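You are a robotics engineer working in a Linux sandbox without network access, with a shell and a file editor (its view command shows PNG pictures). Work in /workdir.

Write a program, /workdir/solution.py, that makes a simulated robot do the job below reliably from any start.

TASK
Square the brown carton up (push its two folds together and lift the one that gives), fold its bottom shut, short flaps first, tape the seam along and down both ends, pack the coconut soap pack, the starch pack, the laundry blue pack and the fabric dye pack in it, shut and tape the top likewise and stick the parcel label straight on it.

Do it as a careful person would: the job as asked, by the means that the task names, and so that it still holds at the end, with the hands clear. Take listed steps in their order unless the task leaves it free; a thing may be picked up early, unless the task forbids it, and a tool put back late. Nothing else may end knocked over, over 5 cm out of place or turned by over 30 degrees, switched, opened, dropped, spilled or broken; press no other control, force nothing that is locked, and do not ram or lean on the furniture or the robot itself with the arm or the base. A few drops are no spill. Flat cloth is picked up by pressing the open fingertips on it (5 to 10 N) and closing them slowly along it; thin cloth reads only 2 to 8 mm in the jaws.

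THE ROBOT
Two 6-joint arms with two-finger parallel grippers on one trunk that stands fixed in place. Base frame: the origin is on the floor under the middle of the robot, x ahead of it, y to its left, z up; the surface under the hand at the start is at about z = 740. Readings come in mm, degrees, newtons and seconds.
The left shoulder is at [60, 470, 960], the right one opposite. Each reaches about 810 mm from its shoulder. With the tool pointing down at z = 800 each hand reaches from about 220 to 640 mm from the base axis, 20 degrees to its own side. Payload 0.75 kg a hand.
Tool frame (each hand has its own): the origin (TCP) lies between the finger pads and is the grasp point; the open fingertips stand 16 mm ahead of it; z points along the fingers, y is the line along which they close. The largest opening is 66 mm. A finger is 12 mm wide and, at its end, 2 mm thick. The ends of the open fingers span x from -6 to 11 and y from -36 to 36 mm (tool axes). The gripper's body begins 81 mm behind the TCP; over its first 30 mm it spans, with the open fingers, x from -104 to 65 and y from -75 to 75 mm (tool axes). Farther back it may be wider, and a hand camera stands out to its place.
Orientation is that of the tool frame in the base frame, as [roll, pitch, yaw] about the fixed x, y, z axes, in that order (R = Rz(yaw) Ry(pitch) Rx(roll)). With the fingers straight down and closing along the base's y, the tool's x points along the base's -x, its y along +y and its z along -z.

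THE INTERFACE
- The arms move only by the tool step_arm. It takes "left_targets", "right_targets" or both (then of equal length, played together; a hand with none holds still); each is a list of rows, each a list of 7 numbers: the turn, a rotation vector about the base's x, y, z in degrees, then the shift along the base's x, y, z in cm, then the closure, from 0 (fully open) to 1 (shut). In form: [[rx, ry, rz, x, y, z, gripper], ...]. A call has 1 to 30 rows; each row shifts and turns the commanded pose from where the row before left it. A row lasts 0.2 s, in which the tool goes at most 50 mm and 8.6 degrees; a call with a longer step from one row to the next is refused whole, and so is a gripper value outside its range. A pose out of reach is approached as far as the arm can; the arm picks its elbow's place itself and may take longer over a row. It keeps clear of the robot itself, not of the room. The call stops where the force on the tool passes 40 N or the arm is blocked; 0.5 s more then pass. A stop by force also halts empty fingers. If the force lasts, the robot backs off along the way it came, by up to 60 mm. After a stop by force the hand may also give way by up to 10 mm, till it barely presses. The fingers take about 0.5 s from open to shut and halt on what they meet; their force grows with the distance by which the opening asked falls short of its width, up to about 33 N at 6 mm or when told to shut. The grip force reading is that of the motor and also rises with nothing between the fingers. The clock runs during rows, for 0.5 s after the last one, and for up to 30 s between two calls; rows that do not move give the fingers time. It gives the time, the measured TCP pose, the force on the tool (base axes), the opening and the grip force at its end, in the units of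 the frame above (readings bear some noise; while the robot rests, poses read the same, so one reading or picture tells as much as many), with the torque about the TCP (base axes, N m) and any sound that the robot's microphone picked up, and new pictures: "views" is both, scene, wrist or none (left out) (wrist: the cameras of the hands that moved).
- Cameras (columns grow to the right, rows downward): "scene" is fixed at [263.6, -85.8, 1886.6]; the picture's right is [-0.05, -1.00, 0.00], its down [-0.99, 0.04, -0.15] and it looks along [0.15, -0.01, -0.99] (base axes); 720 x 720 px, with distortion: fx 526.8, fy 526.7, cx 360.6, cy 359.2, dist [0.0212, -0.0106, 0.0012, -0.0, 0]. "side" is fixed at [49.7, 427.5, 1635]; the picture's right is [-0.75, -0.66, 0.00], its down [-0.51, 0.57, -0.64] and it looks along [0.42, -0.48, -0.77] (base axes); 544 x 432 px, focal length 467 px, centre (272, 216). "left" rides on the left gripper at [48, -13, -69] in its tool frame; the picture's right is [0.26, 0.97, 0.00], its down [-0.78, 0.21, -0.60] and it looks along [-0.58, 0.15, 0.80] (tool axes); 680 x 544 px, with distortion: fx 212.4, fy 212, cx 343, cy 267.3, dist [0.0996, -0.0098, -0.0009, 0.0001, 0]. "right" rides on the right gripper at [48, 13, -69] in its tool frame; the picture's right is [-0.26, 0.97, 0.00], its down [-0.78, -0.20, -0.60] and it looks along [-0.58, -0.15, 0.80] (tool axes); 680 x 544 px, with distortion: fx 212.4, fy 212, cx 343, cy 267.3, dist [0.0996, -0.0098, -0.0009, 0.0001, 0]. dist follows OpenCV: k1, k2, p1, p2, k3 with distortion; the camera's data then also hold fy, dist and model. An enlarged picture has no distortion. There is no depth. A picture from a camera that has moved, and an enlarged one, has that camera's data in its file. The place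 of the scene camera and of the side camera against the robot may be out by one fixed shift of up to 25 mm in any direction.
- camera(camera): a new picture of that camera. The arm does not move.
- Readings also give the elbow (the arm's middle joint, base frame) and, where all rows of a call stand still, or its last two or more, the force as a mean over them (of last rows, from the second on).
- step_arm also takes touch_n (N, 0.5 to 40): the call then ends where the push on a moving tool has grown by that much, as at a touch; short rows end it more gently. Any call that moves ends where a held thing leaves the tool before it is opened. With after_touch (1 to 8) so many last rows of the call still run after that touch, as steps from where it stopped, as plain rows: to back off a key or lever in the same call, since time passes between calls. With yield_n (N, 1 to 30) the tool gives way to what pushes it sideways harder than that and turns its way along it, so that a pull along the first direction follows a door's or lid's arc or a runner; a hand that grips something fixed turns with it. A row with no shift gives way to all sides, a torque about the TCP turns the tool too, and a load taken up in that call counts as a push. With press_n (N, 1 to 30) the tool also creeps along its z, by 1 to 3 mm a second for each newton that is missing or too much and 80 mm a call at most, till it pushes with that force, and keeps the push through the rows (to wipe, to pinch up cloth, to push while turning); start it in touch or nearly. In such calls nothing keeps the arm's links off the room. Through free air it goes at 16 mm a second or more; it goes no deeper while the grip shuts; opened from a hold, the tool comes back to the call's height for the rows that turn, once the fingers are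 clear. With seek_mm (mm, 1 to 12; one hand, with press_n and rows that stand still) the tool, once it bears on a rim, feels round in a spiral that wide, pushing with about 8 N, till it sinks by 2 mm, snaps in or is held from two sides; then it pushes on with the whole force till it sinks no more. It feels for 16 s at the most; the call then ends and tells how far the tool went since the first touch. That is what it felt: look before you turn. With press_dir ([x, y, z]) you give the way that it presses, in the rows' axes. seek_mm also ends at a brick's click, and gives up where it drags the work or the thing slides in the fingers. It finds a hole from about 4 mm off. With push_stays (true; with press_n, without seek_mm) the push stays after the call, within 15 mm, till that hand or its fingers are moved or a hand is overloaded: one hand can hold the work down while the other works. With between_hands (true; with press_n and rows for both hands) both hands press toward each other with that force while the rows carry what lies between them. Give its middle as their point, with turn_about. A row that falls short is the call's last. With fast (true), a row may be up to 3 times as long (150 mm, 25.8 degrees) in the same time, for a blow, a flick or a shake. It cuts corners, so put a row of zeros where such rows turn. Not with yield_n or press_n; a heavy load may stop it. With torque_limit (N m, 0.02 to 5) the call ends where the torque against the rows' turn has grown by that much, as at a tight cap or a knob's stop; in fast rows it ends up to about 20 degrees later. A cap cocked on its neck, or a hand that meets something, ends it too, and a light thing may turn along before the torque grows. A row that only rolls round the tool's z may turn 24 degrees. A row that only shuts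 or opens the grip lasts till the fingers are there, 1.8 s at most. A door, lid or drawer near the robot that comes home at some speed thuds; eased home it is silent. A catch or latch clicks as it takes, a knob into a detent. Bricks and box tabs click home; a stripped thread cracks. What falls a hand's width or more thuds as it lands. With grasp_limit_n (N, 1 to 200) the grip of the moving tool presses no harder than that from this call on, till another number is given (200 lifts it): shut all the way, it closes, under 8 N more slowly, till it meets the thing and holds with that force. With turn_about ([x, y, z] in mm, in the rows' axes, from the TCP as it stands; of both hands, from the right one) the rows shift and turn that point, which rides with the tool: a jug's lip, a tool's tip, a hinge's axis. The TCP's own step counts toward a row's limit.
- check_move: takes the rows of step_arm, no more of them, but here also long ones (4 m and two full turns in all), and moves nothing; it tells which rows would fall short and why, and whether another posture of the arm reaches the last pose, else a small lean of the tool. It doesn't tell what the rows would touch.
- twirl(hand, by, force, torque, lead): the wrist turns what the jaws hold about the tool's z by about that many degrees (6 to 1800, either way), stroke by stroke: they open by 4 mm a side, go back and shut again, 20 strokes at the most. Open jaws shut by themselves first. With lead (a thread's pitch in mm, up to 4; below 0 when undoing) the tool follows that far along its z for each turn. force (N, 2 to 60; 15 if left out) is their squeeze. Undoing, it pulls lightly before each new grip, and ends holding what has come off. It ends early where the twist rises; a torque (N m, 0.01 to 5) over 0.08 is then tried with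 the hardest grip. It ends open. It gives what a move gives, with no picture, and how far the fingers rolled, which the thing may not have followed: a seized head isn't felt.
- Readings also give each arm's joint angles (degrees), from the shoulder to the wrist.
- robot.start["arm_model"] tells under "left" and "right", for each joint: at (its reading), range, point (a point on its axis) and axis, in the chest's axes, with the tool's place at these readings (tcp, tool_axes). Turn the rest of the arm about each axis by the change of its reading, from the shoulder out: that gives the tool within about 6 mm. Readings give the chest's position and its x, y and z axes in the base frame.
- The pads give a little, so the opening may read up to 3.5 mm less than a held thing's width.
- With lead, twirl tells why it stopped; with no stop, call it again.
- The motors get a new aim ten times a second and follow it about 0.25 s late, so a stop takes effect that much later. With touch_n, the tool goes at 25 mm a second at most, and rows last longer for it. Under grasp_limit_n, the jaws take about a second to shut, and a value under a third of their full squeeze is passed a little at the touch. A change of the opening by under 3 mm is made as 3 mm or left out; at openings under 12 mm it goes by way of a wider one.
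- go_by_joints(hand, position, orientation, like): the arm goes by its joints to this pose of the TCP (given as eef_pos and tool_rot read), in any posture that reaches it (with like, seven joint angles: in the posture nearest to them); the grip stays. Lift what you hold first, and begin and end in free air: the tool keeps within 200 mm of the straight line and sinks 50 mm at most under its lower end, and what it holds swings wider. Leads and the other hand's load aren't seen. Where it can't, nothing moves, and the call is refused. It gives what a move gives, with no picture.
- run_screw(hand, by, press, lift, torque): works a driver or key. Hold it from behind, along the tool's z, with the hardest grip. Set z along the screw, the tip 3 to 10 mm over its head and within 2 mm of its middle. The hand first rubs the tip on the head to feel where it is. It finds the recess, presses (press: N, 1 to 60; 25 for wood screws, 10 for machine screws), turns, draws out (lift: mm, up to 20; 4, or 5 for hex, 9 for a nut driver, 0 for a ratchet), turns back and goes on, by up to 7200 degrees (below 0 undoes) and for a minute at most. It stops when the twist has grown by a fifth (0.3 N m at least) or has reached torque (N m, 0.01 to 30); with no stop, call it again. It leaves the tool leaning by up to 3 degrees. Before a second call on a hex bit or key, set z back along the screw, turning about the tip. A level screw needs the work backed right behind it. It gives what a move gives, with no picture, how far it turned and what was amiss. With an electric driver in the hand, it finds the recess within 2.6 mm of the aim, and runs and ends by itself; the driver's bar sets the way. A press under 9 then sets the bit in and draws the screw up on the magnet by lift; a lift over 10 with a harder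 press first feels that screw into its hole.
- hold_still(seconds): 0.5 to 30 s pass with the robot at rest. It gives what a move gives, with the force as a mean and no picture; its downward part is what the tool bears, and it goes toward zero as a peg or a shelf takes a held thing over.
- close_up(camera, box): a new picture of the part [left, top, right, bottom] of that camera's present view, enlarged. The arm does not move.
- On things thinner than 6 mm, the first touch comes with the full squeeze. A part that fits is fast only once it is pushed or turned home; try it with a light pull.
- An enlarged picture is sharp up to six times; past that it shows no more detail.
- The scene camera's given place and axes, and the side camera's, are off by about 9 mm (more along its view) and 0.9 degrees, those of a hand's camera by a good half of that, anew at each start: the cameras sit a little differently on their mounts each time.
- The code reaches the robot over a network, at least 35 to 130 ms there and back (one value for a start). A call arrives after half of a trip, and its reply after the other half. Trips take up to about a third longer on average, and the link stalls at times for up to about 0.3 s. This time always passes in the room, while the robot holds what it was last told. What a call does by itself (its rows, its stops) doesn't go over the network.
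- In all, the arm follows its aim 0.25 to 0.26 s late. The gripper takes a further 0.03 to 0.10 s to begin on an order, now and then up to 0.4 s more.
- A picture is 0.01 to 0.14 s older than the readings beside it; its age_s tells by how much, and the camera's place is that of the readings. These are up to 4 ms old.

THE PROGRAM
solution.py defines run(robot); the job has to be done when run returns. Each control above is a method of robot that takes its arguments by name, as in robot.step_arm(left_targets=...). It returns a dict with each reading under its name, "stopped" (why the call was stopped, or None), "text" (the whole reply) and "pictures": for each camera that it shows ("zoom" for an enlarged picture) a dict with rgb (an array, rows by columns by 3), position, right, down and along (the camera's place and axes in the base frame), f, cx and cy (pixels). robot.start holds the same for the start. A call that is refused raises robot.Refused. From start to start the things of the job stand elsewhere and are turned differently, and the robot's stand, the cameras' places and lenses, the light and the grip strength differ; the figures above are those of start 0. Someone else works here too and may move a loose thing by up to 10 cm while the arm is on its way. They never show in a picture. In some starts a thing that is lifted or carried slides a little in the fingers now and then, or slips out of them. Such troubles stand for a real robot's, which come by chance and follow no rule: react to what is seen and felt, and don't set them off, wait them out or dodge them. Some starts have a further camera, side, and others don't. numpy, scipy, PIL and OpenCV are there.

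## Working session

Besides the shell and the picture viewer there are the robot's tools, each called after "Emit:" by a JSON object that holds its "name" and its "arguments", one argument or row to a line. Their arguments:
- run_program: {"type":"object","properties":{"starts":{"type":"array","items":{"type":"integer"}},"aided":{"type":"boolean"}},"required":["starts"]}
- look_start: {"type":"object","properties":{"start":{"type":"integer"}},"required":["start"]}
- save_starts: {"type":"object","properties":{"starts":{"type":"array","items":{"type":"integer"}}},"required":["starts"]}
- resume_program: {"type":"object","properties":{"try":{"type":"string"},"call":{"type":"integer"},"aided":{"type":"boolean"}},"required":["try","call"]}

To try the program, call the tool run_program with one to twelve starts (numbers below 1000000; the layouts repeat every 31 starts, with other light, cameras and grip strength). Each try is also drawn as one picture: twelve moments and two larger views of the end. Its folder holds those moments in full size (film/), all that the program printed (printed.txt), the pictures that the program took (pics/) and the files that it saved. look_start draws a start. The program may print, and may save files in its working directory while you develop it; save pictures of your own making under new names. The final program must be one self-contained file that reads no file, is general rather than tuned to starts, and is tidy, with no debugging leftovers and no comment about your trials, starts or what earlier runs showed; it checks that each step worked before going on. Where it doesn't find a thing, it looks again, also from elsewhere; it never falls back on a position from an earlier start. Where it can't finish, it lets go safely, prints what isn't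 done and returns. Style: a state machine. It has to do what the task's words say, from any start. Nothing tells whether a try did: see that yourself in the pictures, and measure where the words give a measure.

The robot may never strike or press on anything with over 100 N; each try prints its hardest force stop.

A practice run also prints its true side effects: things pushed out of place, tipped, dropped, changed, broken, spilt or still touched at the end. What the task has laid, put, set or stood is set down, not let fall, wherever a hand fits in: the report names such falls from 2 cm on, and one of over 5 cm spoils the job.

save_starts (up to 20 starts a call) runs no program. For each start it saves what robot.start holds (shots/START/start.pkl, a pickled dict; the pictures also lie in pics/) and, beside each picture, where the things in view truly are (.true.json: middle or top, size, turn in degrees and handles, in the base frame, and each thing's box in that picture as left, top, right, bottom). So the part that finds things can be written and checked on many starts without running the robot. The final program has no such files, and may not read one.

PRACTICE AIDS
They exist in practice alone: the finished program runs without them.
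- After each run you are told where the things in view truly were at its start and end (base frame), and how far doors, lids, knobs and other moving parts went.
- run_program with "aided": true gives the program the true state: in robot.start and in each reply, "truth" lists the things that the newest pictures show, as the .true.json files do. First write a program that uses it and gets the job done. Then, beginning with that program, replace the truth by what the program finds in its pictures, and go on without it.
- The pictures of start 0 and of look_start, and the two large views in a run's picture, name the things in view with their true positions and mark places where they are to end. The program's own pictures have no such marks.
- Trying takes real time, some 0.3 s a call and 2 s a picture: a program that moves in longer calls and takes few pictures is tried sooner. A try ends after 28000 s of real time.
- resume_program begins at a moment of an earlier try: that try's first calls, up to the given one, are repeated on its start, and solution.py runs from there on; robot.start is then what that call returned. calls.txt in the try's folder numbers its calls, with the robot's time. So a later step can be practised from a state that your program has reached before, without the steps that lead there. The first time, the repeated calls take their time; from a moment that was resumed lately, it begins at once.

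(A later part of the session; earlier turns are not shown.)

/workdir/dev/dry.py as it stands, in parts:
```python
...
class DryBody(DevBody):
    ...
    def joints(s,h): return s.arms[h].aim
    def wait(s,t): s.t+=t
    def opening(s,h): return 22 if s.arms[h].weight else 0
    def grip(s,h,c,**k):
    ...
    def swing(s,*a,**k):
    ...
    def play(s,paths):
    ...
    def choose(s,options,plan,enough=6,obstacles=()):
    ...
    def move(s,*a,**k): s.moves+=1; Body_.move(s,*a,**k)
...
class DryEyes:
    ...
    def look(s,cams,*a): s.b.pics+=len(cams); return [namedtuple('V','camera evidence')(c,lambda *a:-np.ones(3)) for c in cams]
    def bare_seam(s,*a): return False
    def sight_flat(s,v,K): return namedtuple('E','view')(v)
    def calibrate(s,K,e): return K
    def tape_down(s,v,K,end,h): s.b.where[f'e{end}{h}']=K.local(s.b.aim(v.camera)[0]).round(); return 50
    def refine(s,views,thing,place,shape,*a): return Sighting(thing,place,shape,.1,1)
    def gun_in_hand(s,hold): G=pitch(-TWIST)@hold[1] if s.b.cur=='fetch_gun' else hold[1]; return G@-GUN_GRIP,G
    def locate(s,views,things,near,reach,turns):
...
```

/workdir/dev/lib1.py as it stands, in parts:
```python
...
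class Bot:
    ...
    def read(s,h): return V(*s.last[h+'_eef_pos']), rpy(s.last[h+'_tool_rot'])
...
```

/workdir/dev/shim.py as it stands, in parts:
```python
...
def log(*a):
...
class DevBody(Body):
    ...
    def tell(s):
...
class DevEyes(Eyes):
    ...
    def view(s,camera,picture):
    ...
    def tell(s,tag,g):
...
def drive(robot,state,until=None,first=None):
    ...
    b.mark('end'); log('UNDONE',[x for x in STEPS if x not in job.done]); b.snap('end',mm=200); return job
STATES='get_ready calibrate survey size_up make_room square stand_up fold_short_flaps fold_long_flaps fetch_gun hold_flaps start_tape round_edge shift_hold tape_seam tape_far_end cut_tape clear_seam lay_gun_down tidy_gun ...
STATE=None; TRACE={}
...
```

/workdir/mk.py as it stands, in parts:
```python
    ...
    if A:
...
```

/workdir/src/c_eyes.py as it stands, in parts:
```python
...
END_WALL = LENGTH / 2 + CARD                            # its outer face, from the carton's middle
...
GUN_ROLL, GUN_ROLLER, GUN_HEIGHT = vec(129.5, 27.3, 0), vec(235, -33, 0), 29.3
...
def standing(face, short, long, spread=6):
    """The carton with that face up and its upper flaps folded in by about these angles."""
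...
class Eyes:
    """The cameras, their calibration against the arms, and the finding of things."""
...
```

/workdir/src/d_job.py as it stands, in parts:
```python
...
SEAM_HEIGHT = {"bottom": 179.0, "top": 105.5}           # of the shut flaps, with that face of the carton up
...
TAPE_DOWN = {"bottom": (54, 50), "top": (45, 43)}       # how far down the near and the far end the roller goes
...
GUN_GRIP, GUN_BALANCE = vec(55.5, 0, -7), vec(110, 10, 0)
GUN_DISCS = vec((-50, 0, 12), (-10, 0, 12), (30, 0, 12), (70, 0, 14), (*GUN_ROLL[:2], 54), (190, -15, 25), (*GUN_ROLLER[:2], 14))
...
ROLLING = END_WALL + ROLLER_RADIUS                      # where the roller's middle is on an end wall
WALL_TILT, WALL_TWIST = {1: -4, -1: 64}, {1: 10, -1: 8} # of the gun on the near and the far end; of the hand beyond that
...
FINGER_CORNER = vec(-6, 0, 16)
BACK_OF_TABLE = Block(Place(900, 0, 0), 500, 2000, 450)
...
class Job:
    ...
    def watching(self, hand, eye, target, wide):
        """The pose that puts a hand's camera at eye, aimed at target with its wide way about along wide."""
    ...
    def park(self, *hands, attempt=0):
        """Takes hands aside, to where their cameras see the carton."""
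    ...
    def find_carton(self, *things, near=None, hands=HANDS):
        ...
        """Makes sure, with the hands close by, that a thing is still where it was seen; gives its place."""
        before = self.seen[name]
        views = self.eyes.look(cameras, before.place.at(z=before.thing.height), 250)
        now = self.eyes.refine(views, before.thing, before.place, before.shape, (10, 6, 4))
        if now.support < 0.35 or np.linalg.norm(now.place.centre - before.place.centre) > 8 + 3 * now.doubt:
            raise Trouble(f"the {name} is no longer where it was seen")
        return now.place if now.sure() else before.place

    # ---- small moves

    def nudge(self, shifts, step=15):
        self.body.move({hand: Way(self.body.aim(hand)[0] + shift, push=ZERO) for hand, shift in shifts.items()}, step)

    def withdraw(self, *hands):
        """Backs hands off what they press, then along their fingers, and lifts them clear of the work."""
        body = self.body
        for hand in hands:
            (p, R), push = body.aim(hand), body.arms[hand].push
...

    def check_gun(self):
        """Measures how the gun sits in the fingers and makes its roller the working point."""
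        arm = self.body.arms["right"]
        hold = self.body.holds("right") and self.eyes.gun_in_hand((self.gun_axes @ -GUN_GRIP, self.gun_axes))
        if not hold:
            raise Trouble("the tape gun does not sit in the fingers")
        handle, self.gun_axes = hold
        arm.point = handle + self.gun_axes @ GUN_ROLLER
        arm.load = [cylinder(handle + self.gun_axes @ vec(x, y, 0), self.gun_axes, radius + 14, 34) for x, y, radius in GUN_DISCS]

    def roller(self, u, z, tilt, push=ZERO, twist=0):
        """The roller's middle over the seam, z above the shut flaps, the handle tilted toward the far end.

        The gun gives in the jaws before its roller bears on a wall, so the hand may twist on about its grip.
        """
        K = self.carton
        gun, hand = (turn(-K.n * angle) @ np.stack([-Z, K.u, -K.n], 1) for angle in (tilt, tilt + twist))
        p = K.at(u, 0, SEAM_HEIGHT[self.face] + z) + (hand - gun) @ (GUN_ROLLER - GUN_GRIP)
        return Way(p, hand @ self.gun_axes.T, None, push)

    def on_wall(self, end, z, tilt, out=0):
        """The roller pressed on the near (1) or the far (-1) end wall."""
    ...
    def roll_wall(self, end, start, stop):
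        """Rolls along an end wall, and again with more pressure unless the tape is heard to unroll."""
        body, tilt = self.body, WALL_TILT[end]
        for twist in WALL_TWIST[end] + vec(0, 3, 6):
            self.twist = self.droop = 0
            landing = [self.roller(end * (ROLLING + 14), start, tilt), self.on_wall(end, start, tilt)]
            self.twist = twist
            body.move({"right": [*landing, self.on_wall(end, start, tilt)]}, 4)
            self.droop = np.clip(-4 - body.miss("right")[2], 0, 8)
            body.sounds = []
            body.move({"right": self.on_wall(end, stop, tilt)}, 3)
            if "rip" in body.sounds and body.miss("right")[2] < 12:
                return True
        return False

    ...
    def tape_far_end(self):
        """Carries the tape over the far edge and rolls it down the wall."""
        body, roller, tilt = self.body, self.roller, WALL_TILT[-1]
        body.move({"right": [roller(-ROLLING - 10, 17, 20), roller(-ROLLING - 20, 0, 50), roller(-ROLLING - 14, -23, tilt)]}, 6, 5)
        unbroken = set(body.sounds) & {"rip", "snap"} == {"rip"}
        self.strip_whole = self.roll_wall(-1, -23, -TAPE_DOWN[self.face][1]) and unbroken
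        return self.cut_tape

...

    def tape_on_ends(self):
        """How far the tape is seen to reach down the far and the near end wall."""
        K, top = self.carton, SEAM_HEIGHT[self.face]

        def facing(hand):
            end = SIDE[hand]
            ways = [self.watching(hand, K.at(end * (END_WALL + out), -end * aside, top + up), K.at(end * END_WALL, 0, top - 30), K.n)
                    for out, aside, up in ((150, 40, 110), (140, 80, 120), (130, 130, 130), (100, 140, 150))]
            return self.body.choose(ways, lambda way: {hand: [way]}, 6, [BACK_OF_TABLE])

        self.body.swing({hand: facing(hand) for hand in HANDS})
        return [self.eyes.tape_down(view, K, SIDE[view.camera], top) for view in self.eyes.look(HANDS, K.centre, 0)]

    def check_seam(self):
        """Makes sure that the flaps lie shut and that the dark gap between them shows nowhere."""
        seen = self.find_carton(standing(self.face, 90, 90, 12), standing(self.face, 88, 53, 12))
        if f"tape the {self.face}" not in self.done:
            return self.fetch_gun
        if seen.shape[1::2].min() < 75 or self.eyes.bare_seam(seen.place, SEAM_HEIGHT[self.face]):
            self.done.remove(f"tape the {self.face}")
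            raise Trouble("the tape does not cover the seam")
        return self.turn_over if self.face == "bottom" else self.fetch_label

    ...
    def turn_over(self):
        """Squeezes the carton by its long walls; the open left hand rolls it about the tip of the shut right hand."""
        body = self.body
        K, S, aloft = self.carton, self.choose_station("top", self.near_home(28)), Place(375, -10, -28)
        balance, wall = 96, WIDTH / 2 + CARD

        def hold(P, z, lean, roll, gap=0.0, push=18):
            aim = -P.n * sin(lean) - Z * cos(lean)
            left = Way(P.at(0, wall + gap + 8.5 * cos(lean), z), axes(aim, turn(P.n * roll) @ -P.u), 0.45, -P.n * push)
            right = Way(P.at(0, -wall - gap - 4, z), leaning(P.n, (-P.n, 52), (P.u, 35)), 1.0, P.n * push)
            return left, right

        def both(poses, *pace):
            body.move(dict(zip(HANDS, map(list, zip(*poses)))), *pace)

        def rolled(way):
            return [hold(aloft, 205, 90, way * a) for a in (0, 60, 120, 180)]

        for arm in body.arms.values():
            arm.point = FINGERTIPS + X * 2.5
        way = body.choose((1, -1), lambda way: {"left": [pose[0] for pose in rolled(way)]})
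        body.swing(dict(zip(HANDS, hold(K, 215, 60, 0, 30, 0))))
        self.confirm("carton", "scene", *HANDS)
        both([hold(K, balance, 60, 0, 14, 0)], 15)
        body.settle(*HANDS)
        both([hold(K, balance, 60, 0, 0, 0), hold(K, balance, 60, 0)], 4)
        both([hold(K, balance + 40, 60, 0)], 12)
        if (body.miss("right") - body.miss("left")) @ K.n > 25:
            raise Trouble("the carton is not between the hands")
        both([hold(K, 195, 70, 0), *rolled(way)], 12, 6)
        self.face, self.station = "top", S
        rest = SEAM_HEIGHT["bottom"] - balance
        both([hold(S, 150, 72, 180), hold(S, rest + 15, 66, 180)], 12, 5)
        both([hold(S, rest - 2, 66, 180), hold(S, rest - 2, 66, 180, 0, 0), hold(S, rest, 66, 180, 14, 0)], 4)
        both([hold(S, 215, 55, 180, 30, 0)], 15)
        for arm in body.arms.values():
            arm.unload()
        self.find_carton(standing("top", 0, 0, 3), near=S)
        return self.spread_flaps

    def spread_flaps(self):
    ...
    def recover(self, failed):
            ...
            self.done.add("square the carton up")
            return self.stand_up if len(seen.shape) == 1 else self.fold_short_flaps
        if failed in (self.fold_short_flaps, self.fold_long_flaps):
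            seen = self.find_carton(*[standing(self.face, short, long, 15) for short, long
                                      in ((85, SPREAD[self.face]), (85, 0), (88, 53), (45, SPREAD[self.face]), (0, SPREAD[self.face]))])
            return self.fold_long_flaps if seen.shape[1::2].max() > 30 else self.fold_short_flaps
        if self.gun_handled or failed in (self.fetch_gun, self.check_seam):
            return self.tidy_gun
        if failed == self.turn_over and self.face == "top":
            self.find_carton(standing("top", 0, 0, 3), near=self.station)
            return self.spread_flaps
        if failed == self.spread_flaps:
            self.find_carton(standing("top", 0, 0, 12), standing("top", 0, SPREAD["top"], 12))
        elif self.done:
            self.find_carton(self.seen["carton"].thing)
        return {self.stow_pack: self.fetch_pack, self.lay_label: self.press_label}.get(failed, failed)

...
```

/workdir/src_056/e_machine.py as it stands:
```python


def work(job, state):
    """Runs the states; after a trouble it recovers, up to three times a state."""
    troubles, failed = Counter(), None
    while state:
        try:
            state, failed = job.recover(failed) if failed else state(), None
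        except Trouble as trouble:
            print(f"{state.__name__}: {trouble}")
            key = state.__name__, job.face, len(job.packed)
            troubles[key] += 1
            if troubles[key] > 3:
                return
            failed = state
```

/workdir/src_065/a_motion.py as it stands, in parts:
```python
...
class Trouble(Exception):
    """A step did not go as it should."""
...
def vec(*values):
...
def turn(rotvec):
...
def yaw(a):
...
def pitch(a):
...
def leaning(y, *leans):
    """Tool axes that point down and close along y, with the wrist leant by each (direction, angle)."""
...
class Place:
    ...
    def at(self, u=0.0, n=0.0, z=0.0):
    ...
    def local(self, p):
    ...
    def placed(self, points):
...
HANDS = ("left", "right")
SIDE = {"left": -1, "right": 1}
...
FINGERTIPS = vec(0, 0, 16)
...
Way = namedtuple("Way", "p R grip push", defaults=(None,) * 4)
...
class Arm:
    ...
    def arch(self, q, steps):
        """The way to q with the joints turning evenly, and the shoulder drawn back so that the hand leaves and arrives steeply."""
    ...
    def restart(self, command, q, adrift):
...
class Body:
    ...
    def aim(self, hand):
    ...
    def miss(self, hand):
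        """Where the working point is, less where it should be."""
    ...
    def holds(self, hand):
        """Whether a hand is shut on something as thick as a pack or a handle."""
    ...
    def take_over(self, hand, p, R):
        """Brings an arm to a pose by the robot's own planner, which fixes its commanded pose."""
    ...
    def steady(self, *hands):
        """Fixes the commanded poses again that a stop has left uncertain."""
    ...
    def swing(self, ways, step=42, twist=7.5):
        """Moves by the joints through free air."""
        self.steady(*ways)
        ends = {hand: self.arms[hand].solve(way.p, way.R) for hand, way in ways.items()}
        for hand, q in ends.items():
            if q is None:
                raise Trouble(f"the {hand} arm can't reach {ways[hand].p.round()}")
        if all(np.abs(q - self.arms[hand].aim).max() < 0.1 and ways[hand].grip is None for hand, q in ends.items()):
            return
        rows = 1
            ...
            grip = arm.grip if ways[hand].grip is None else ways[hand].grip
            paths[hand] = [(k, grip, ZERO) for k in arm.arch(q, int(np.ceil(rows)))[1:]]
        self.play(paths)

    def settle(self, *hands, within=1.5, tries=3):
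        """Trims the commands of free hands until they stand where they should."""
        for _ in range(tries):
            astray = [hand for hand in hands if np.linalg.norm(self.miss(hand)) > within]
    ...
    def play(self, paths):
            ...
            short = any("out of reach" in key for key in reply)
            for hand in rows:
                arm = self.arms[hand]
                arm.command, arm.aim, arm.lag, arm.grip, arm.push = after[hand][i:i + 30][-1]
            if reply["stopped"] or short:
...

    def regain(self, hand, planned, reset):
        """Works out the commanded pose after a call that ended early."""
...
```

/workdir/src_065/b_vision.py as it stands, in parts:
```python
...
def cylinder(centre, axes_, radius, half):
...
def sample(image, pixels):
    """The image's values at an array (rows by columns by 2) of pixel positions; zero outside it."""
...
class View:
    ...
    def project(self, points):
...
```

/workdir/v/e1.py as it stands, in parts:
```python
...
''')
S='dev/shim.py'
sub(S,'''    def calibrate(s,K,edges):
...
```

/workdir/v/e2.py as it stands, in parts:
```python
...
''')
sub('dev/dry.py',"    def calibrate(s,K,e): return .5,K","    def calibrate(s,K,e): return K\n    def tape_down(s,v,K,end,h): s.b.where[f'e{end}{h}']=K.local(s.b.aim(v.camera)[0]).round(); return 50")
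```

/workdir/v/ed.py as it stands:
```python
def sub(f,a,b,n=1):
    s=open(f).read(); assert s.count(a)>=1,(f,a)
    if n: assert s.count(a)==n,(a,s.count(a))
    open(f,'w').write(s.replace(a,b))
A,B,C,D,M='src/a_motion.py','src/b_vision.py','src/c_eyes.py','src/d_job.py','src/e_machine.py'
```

```bash
cd /workdir; cat > v/e3.py <<'E'
exec(open('v/ed.py').read())
sub(A,'''                for hand in rows:
                    self.regain(hand, after[hand][i:i + 30], "now the measured" in str(reply["stopped"]))
''','''                self.regain({hand: after[hand][i:i + 30] for hand in rows}, "now the measured" in str(reply["stopped"]))
''')
s=open(A).read(); s=s[:s.index('    def regain(')]+'''    def regain(self, planned, reset):
        """Works out the commanded poses after a call that ended early; a reset makes both the measured ones."""
        for hand in HANDS if reset else planned:
            q = self.joints(hand)
            if reset:
                R = Rotation.from_euler("xyz", self.reading[hand + "_tool_rot"], degrees=True).as_matrix()
                command = vec(*self.reading[hand + "_eef_pos"]), R
            else:
                command = min(planned[hand], key=lambda state: np.abs(state[1] - q).sum())[0]
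            self.arms[hand].restart(command, q, True)
'''; open(A,'w').write(s)
sub(A,'''for k in arm.arch(q, int(np.ceil(rows)))[1:]]
        self.play(paths)
''','''for k in arm.arch(q, int(np.ceil(rows)))[1:]]
        self.play(paths)
        for hand in ways:
            self.arms[hand].adrift = np.linalg.norm(self.miss(hand)) > 18
        self.steady(*ways)
''')
s=open(C).read(); a,b=s.index('    def tape_down('),s.index('    def sight_flat(')
open(C,'w').write(s[:a]+'''    def taped(self, view, K, end, height):
        """Whether tape shows on an end wall at that height, by its colour against the bare card on either side."""
        across, up = np.meshgrid(np.arange(-56, 57, 2.0), height + np.arange(-4, 5, 2.0))
        pixels = view.project(K.placed(np.stack([np.full_like(up, end * END_WALL), across, up], -1)))
        colours = np.log(sample(view.rgb, pixels) + 8)
        left, strip, right = (np.median(colours[np.abs(across - middle) <= 12], 0) for middle in (-44, 0, 44))
        return np.linalg.norm(strip - (left + right) / 2) > 0.08

'''+s[b:])
s=open(D).read(); a,b=s.index('    def tape_on_ends('),s.index('    def check_seam(')
open(D,'w').write(s[:a]+s[b:])
sub(D,'''    # ---- small moves
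''','''    def tape_shows(self, height, *hands):
        """Whether tape is seen at that height: by the left hand on the far end wall, by the right hand on the near one."""
        K, top = self.carton, SEAM_HEIGHT[self.face]

        def facing(hand):
            end = SIDE[hand]
            ways = [self.watching(hand, K.at(end * (END_WALL + out), -end * aside, top + up), K.at(end * END_WALL, 0, top - 35), K.n)
                    for out, aside, up in ((150, 40, 110), (140, 80, 120), (130, 130, 130), (100, 140, 150))]
            return self.body.choose(ways, lambda way: {hand: [way]}, 6, [BACK_OF_TABLE])

        self.body.swing({hand: facing(hand) for hand in hands})
        views = self.eyes.look(hands, K.centre, 0)
        self.park(*hands)
        return all(self.eyes.taped(view, K, SIDE[view.camera], height) for view in views)

    # ---- small moves
''')
sub(D,'''        """Makes sure that the flaps lie shut and that the dark gap between them shows nowhere."""
        seen = self.find_carton(standing(self.face, 90, 90, 12), standing(self.face, 88, 53, 12))
        if f"tape the {self.face}" not in self.done:
            return self.fetch_gun
        if seen.shape[1::2].min() < 75 or self.eyes.bare_seam(seen.place, SEAM_HEIGHT[self.face]):
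            self.done.remove(f"tape the {self.face}")
            raise Trouble("the tape does not cover the seam")
''','''        """Makes sure that the flaps lie shut, that the gap between them shows nowhere and that both ends are taped."""
        top = SEAM_HEIGHT[self.face]
        seen = self.find_carton(standing(self.face, 90, 90, 12), standing(self.face, 88, 53, 12))
        if f"tape the {self.face}" not in self.done:
            return self.fetch_gun
        if seen.shape[1::2].min() < 75 or self.eyes.bare_seam(seen.place, top) or not self.tape_shows(top - 34, *HANDS):
            self.done.remove(f"tape the {self.face}")
            raise Trouble("the tape does not cover the seam and both ends")
''')
sub(D,'''        unbroken = set(body.sounds) & {"rip", "snap"} == {"rip"}
        self.strip_whole = self.roll_wall(-1, -23, -TAPE_DOWN[self.face][1]) and unbroken
''','''        self.strip_whole = set(body.sounds) & {"rip", "snap"} == {"rip"}
        self.roll_wall(-1, -23, -TAPE_DOWN[self.face][1])
''')
sub(D,'''        for twist in WALL_TWIST[end] + vec(0, 3, 6):
            self.twist = self.droop = 0
            landing = [self.roller(end * (ROLLING + 14), start, tilt), self.on_wall(end, start, tilt)]
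''','''        for attempt, twist in enumerate(WALL_TWIST[end] + vec(0, 3, 5)):
            self.twist = self.droop = 0
            if attempt:
                body.move({"right": self.roller(end * (ROLLING + 14), start, tilt)}, 4)
            self.measure_gun()
            landing = [self.roller(end * (ROLLING + 14), start, tilt), self.on_wall(end, start, tilt)]
''')
sub(D,'''    def check_gun(self):
        """Measures how the gun sits in the fingers and makes its roller the working point."""
        arm = self.body.arms["right"]
        hold = self.body.holds("right") and self.eyes.gun_in_hand((self.gun_axes @ -GUN_GRIP, self.gun_axes))
        if not hold:
            raise Trouble("the tape gun does not sit in the fingers")
        handle, self.gun_axes = hold
        arm.point = handle + self.gun_axes @ GUN_ROLLER
        arm.load = [cylinder(handle + self.gun_axes @ vec(x, y, 0), self.gun_axes, radius + 14, 34) for x, y, radius in GUN_DISCS]
''','''    def measure_gun(self):
        """Measures how the gun sits in the fingers and makes its roller the working point; False if it isn't seen."""
        arm = self.body.arms["right"]
        hold = self.body.holds("right") and self.eyes.gun_in_hand((self.gun_axes @ -GUN_GRIP, self.gun_axes))
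        if hold:
            handle, self.gun_axes = hold
            arm.point = handle + self.gun_axes @ GUN_ROLLER
            arm.load = [cylinder(handle + self.gun_axes @ vec(x, y, 0), self.gun_axes, r + 14, 34) for x, y, r in GUN_DISCS]
        return bool(hold)

    def check_gun(self):
        if not self.measure_gun():
            raise Trouble("the tape gun does not sit in the fingers")
''')
sub(D,'''        The gun gives in the jaws before its roller bears on a wall, so the hand may twist on about its grip.
        """
        K = self.carton
        gun, hand = (turn(-K.n * angle) @ np.stack([-Z, K.u, -K.n], 1) for angle in (tilt, tilt + twist))
''','''        The gun gives in the jaws before its roller bears on a wall, so the hand may twist on about its grip.
        It also leans a little across the seam, so that the load swings it against the hand's body and not away.
        """
        K = self.carton
        upright = np.stack([-Z, K.u, -K.n], 1) @ pitch(1.5 + tilt / 40)
        gun, hand = (turn(-K.n * angle) @ upright for angle in (tilt, tilt + twist))
''')
sub(D,'''            right = Way(P.at(0, -wall - gap - 4, z), leaning(P.n, (-P.n, 52), (P.u, 35)), 1.0, P.n * push)
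''','''            right = Way(P.at(0, -wall - gap - 2, z), leaning(P.n, (-P.n, 52), (P.u, 35)) @ yaw(-20), 1.0, P.n * push)
''')
sub(D,'''        for arm in body.arms.values():
            arm.point = FINGERTIPS + X * 2.5
''','''        body.arms["left"].point, body.arms["right"].point = FINGERTIPS + X * 2.5, FINGER_CORNER
''')
sub(D,'''rolls it about the tip of the shut right hand."""''','''rolls it about a corner of the right fingers."""''')
sub(D,'''        self.find_carton(standing("top", 0, 0, 3), near=S)
        return self.spread_flaps
''','''        return self.check_turn

    def check_turn(self):
        """The carton's outline is the same either way up, so the tape at the foot of an end wall has to tell."""
        self.find_carton(standing("top", 0, 0, 3), near=self.station)
        if not self.tape_shows(32, "left"):
            self.face = "bottom"
            raise Trouble("the carton did not turn over")
        return self.spread_flaps
''')
sub(D,'''        if failed == self.turn_over and self.face == "top":
            self.find_carton(standing("top", 0, 0, 3), near=self.station)
            return self.spread_flaps
''','''        if failed in (self.turn_over, self.check_turn):
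            if self.face == "top":
                return self.check_turn
            self.find_carton(standing("bottom", 90, 90, 3))
            return self.turn_over
''')
sub('dev/dry.py',"    def tape_down(s,v,K,end,h): s.b.where[f'e{end}{h}']=K.local(s.b.aim(v.camera)[0]).round(); return 50","    def taped(s,v,K,end,h): s.b.where[f'e{end}{h}']=K.local(s.b.aim(v.camera)[0]).round(); return True")
sub('dev/dry.py',"    def wait(s,t)","    def take_over(s,*a): pass\n    def wait(s,t)")
sub('dev/shim.py','turn_over spread_flaps','turn_over check_turn spread_flaps')
sub('dev/shim.py','''    def gun_in_hand(s,hold):''','''    def taped(s,view,K,end,h):
        r=Eyes.taped(s,view,K,end,h); log('  taped',end,h,r); return r
    def gun_in_hand(s,hold):''')
E
python3 v/e3.py; cat > dev/x3.py <<'E'
class DevJob(Job): pass
for n in ('tape_far_end','cut_tape'): TRACE[n]=gunlog
def run(robot): drive(robot,STATE)
E
python3 dev/dry.py dev/x3.py "TURN=8;TWIST=12;USE=(0,3,8,9,17,24)" > v/dry.txt 2>&1; grep -E "check_|tape|round|Error|turn_over|^[0-9]" v/dry.txt | cut -c1-200; for s in 55 62 67 39; do awk '/== square/{p=1;k=0} /== stand_up|== recover/{p=0} p&&/^#/{k++; if(k>=3&&k<=8) print}' runs/066_start$s/log.txt | sed 's/p\[[-0-9]* [-0-9]* /[/g; s/ g[0-9]*//g; s/^#[0-9]*//' | tr '\n' ';'; echo; done
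```

```text
start_tapeB reach 552(9) q3 105(3) marg 9(24) q5 49(0) gap 72(3) low 199(3) box 39(0) 
round_edgeB reach 561(9) q3 81(0) marg 42(9) q5 45(0) gap 34(3) low 199(3) 
tape_seamB reach 504(9) q3 84(0) marg 58(9) q5 45(0) gap 20(9) low 211(0) 
tape_far_endB reach 534(9) q3 81(0) marg 26(9) q5 49(0) gap 15(9) low 91(0) 
cut_tapeB reach 520(9) q3 80(0) marg 28(9) q5 68(9) gap 40(9) low 101(0) 
check_seamB reach 587(0) q3 133(9) marg 22(0) q5 31(0) gap 405(0) low 109(9) box 101(9) 
turn_overB reach 556(0) q3 130(0) marg 13(0) q5 42(0) gap 151(0) low 61(0) box 50(3) 
turn_overT reach 563(0) q3 130(0) marg 8(0) q5 37(9) gap 151(0) low 60(0) 
check_turnT reach 553(0) q3 146(9) marg 28(0) q5 26(9) gap 244(0) low 35(0) box 57(9) 
start_tapeT reach 551(9) q3 105(3) marg 9(0) q5 46(3) gap 72(3) low 125(0) box 39(9) 
round_edgeT reach 558(9) q3 89(0) marg 34(9) q5 34(0) gap 34(3) low 125(0) 
tape_seamT reach 487(9) q3 96(0) marg 52(9) q5 31(0) gap 20(0) low 138(0) 
tape_far_endT reach 514(9) q3 95(0) marg 21(9) q5 34(0) gap 15(0) low 24(0) 
cut_tapeT reach 505(9) q3 93(0) marg 23(9) q5 60(0) gap 38(0) low 34(3) 
check_seamT reach 545(9) q3 131(9) marg 30(9) q5 28(9) gap 342(0) low 109(0) box 103(0) 
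 l [741] e[-1 -1 1] F[-3 2 -2] r [748] e[0 0 0] F[-8 -4 4]; l [740] e[0 3 0] F[-8 26 12] r [745] e[-4 -9 -3] F[-16 -30 9]; r [766] e[-4 -11 -4] F[-8 -25 -8]; l [740] e[2 4 -1] F[-10 17 7] r [832] e[2 -4 1] F[-1 -7 -5]; l [740] e[2 4 0] F[-7 11 8] r [882] e[5 -2 6] F[-9 -12 12]; l [794] e[-2 3 -5] F[11 -8 -8] r [895] e[5 3 11] F[-5 -7 10];
 l [742] e[1 0 0] F[0 1 -7] r [748] e[1 0 -2] F[-8 -4 4]; l [743] e[2 -1 1] F[2 -1 -6] r [749] e[0 0 -2] F[-8 -4 4]; l [743] e[1 -2 2] F[2 -2 -7] r [750] e[0 0 -2] F[-9 -3 4]; l [743] e[1 2 2] F[-11 27 11] r [749] e[-1 -10 -3] F[-9 -28 8]; r [770] e[0 -12 -4] F[-6 -26 -6]; l [741] e[3 3 0] F[-5 14 6] r [832] e[3 -6 -1] F[-1 -7 -6];
 l [741] e[2 0 0] F[8 -2 -7] r [745] e[1 0 -2] F[-10 -7 2]; l [741] e[2 0 1] F[7 -2 -9] r [748] e[0 0 -1] F[-10 -7 2]; l [740] e[3 3 0] F[-5 19 8] r [748] e[2 -10 -2] F[-13 -27 5]; r [764] e[2 -13 -7] F[-4 -22 -7]; l [740] e[4 3 -1] F[1 8 1] r [828] e[8 -9 -2] F[-1 -9 -5]; l [740] e[5 4 -1] F[5 3 1] r [880] e[7 -5 5] F[-10 -14 7];
 l [741] e[3 -1 1] F[-4 3 0] r [748] e[1 0 0] F[-12 -8 4]; l [740] e[2 2 0] F[-9 24 18] r [748] e[4 -10 0] F[-10 -28 6]; r [765] e[5 -14 -5] F[0 -21 -7]; l [740] e[3 2 -1] F[-8 13 11] r [829] e[6 -9 -2] F[-1 -7 -7]; l [740] e[2 1 -1] F[-10 10 12] r [882] e[6 -3 6] F[-11 -15 5]; l [797] e[2 2 -2] F[9 -4 -8] r [894] e[3 1 10] F[-12 -15 3];
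```

```bash
cd /workdir && ls && wc -l src/*.py
```

```text
dev
dev_bak1
last.sh
mk.py
mont.py
pics
runs
shots
show.sh
solution.py
src
src_056
src_061
src_064
src_065
src_bak1
start0
v
   427 src/a_motion.py
   216 src/b_vision.py
   260 src/c_eyes.py
  1033 src/d_job.py
    21 src/e_machine.py
  1957 total
```

```bash
cd /workdir && cp -r src src_067 && cat src/e_machine.py
```

```text
def work(job, state):
    """Runs the states; after a trouble it recovers and goes on, up to three times for each state of a step."""
    troubles, failed = Counter(), None
    while state:
        try:
            state, failed = job.recover(failed) if failed else state(), None
        except Trouble as trouble:
            print(f"{state.__name__}: {trouble}.")
            key, failed = (state.__name__, job.face, job.next_pack()), state
            troubles[key] += 1
            if troubles[key] > 3:
                return job.give_up(failed)


def run(robot):
    job = Job(robot)
    work(job, job.get_ready)
    undone = [step for step in STEPS if step not in job.done]
    print(f"Not done: {'; '.join(undone)}." if undone else "The parcel is packed, taped and labelled.")
```

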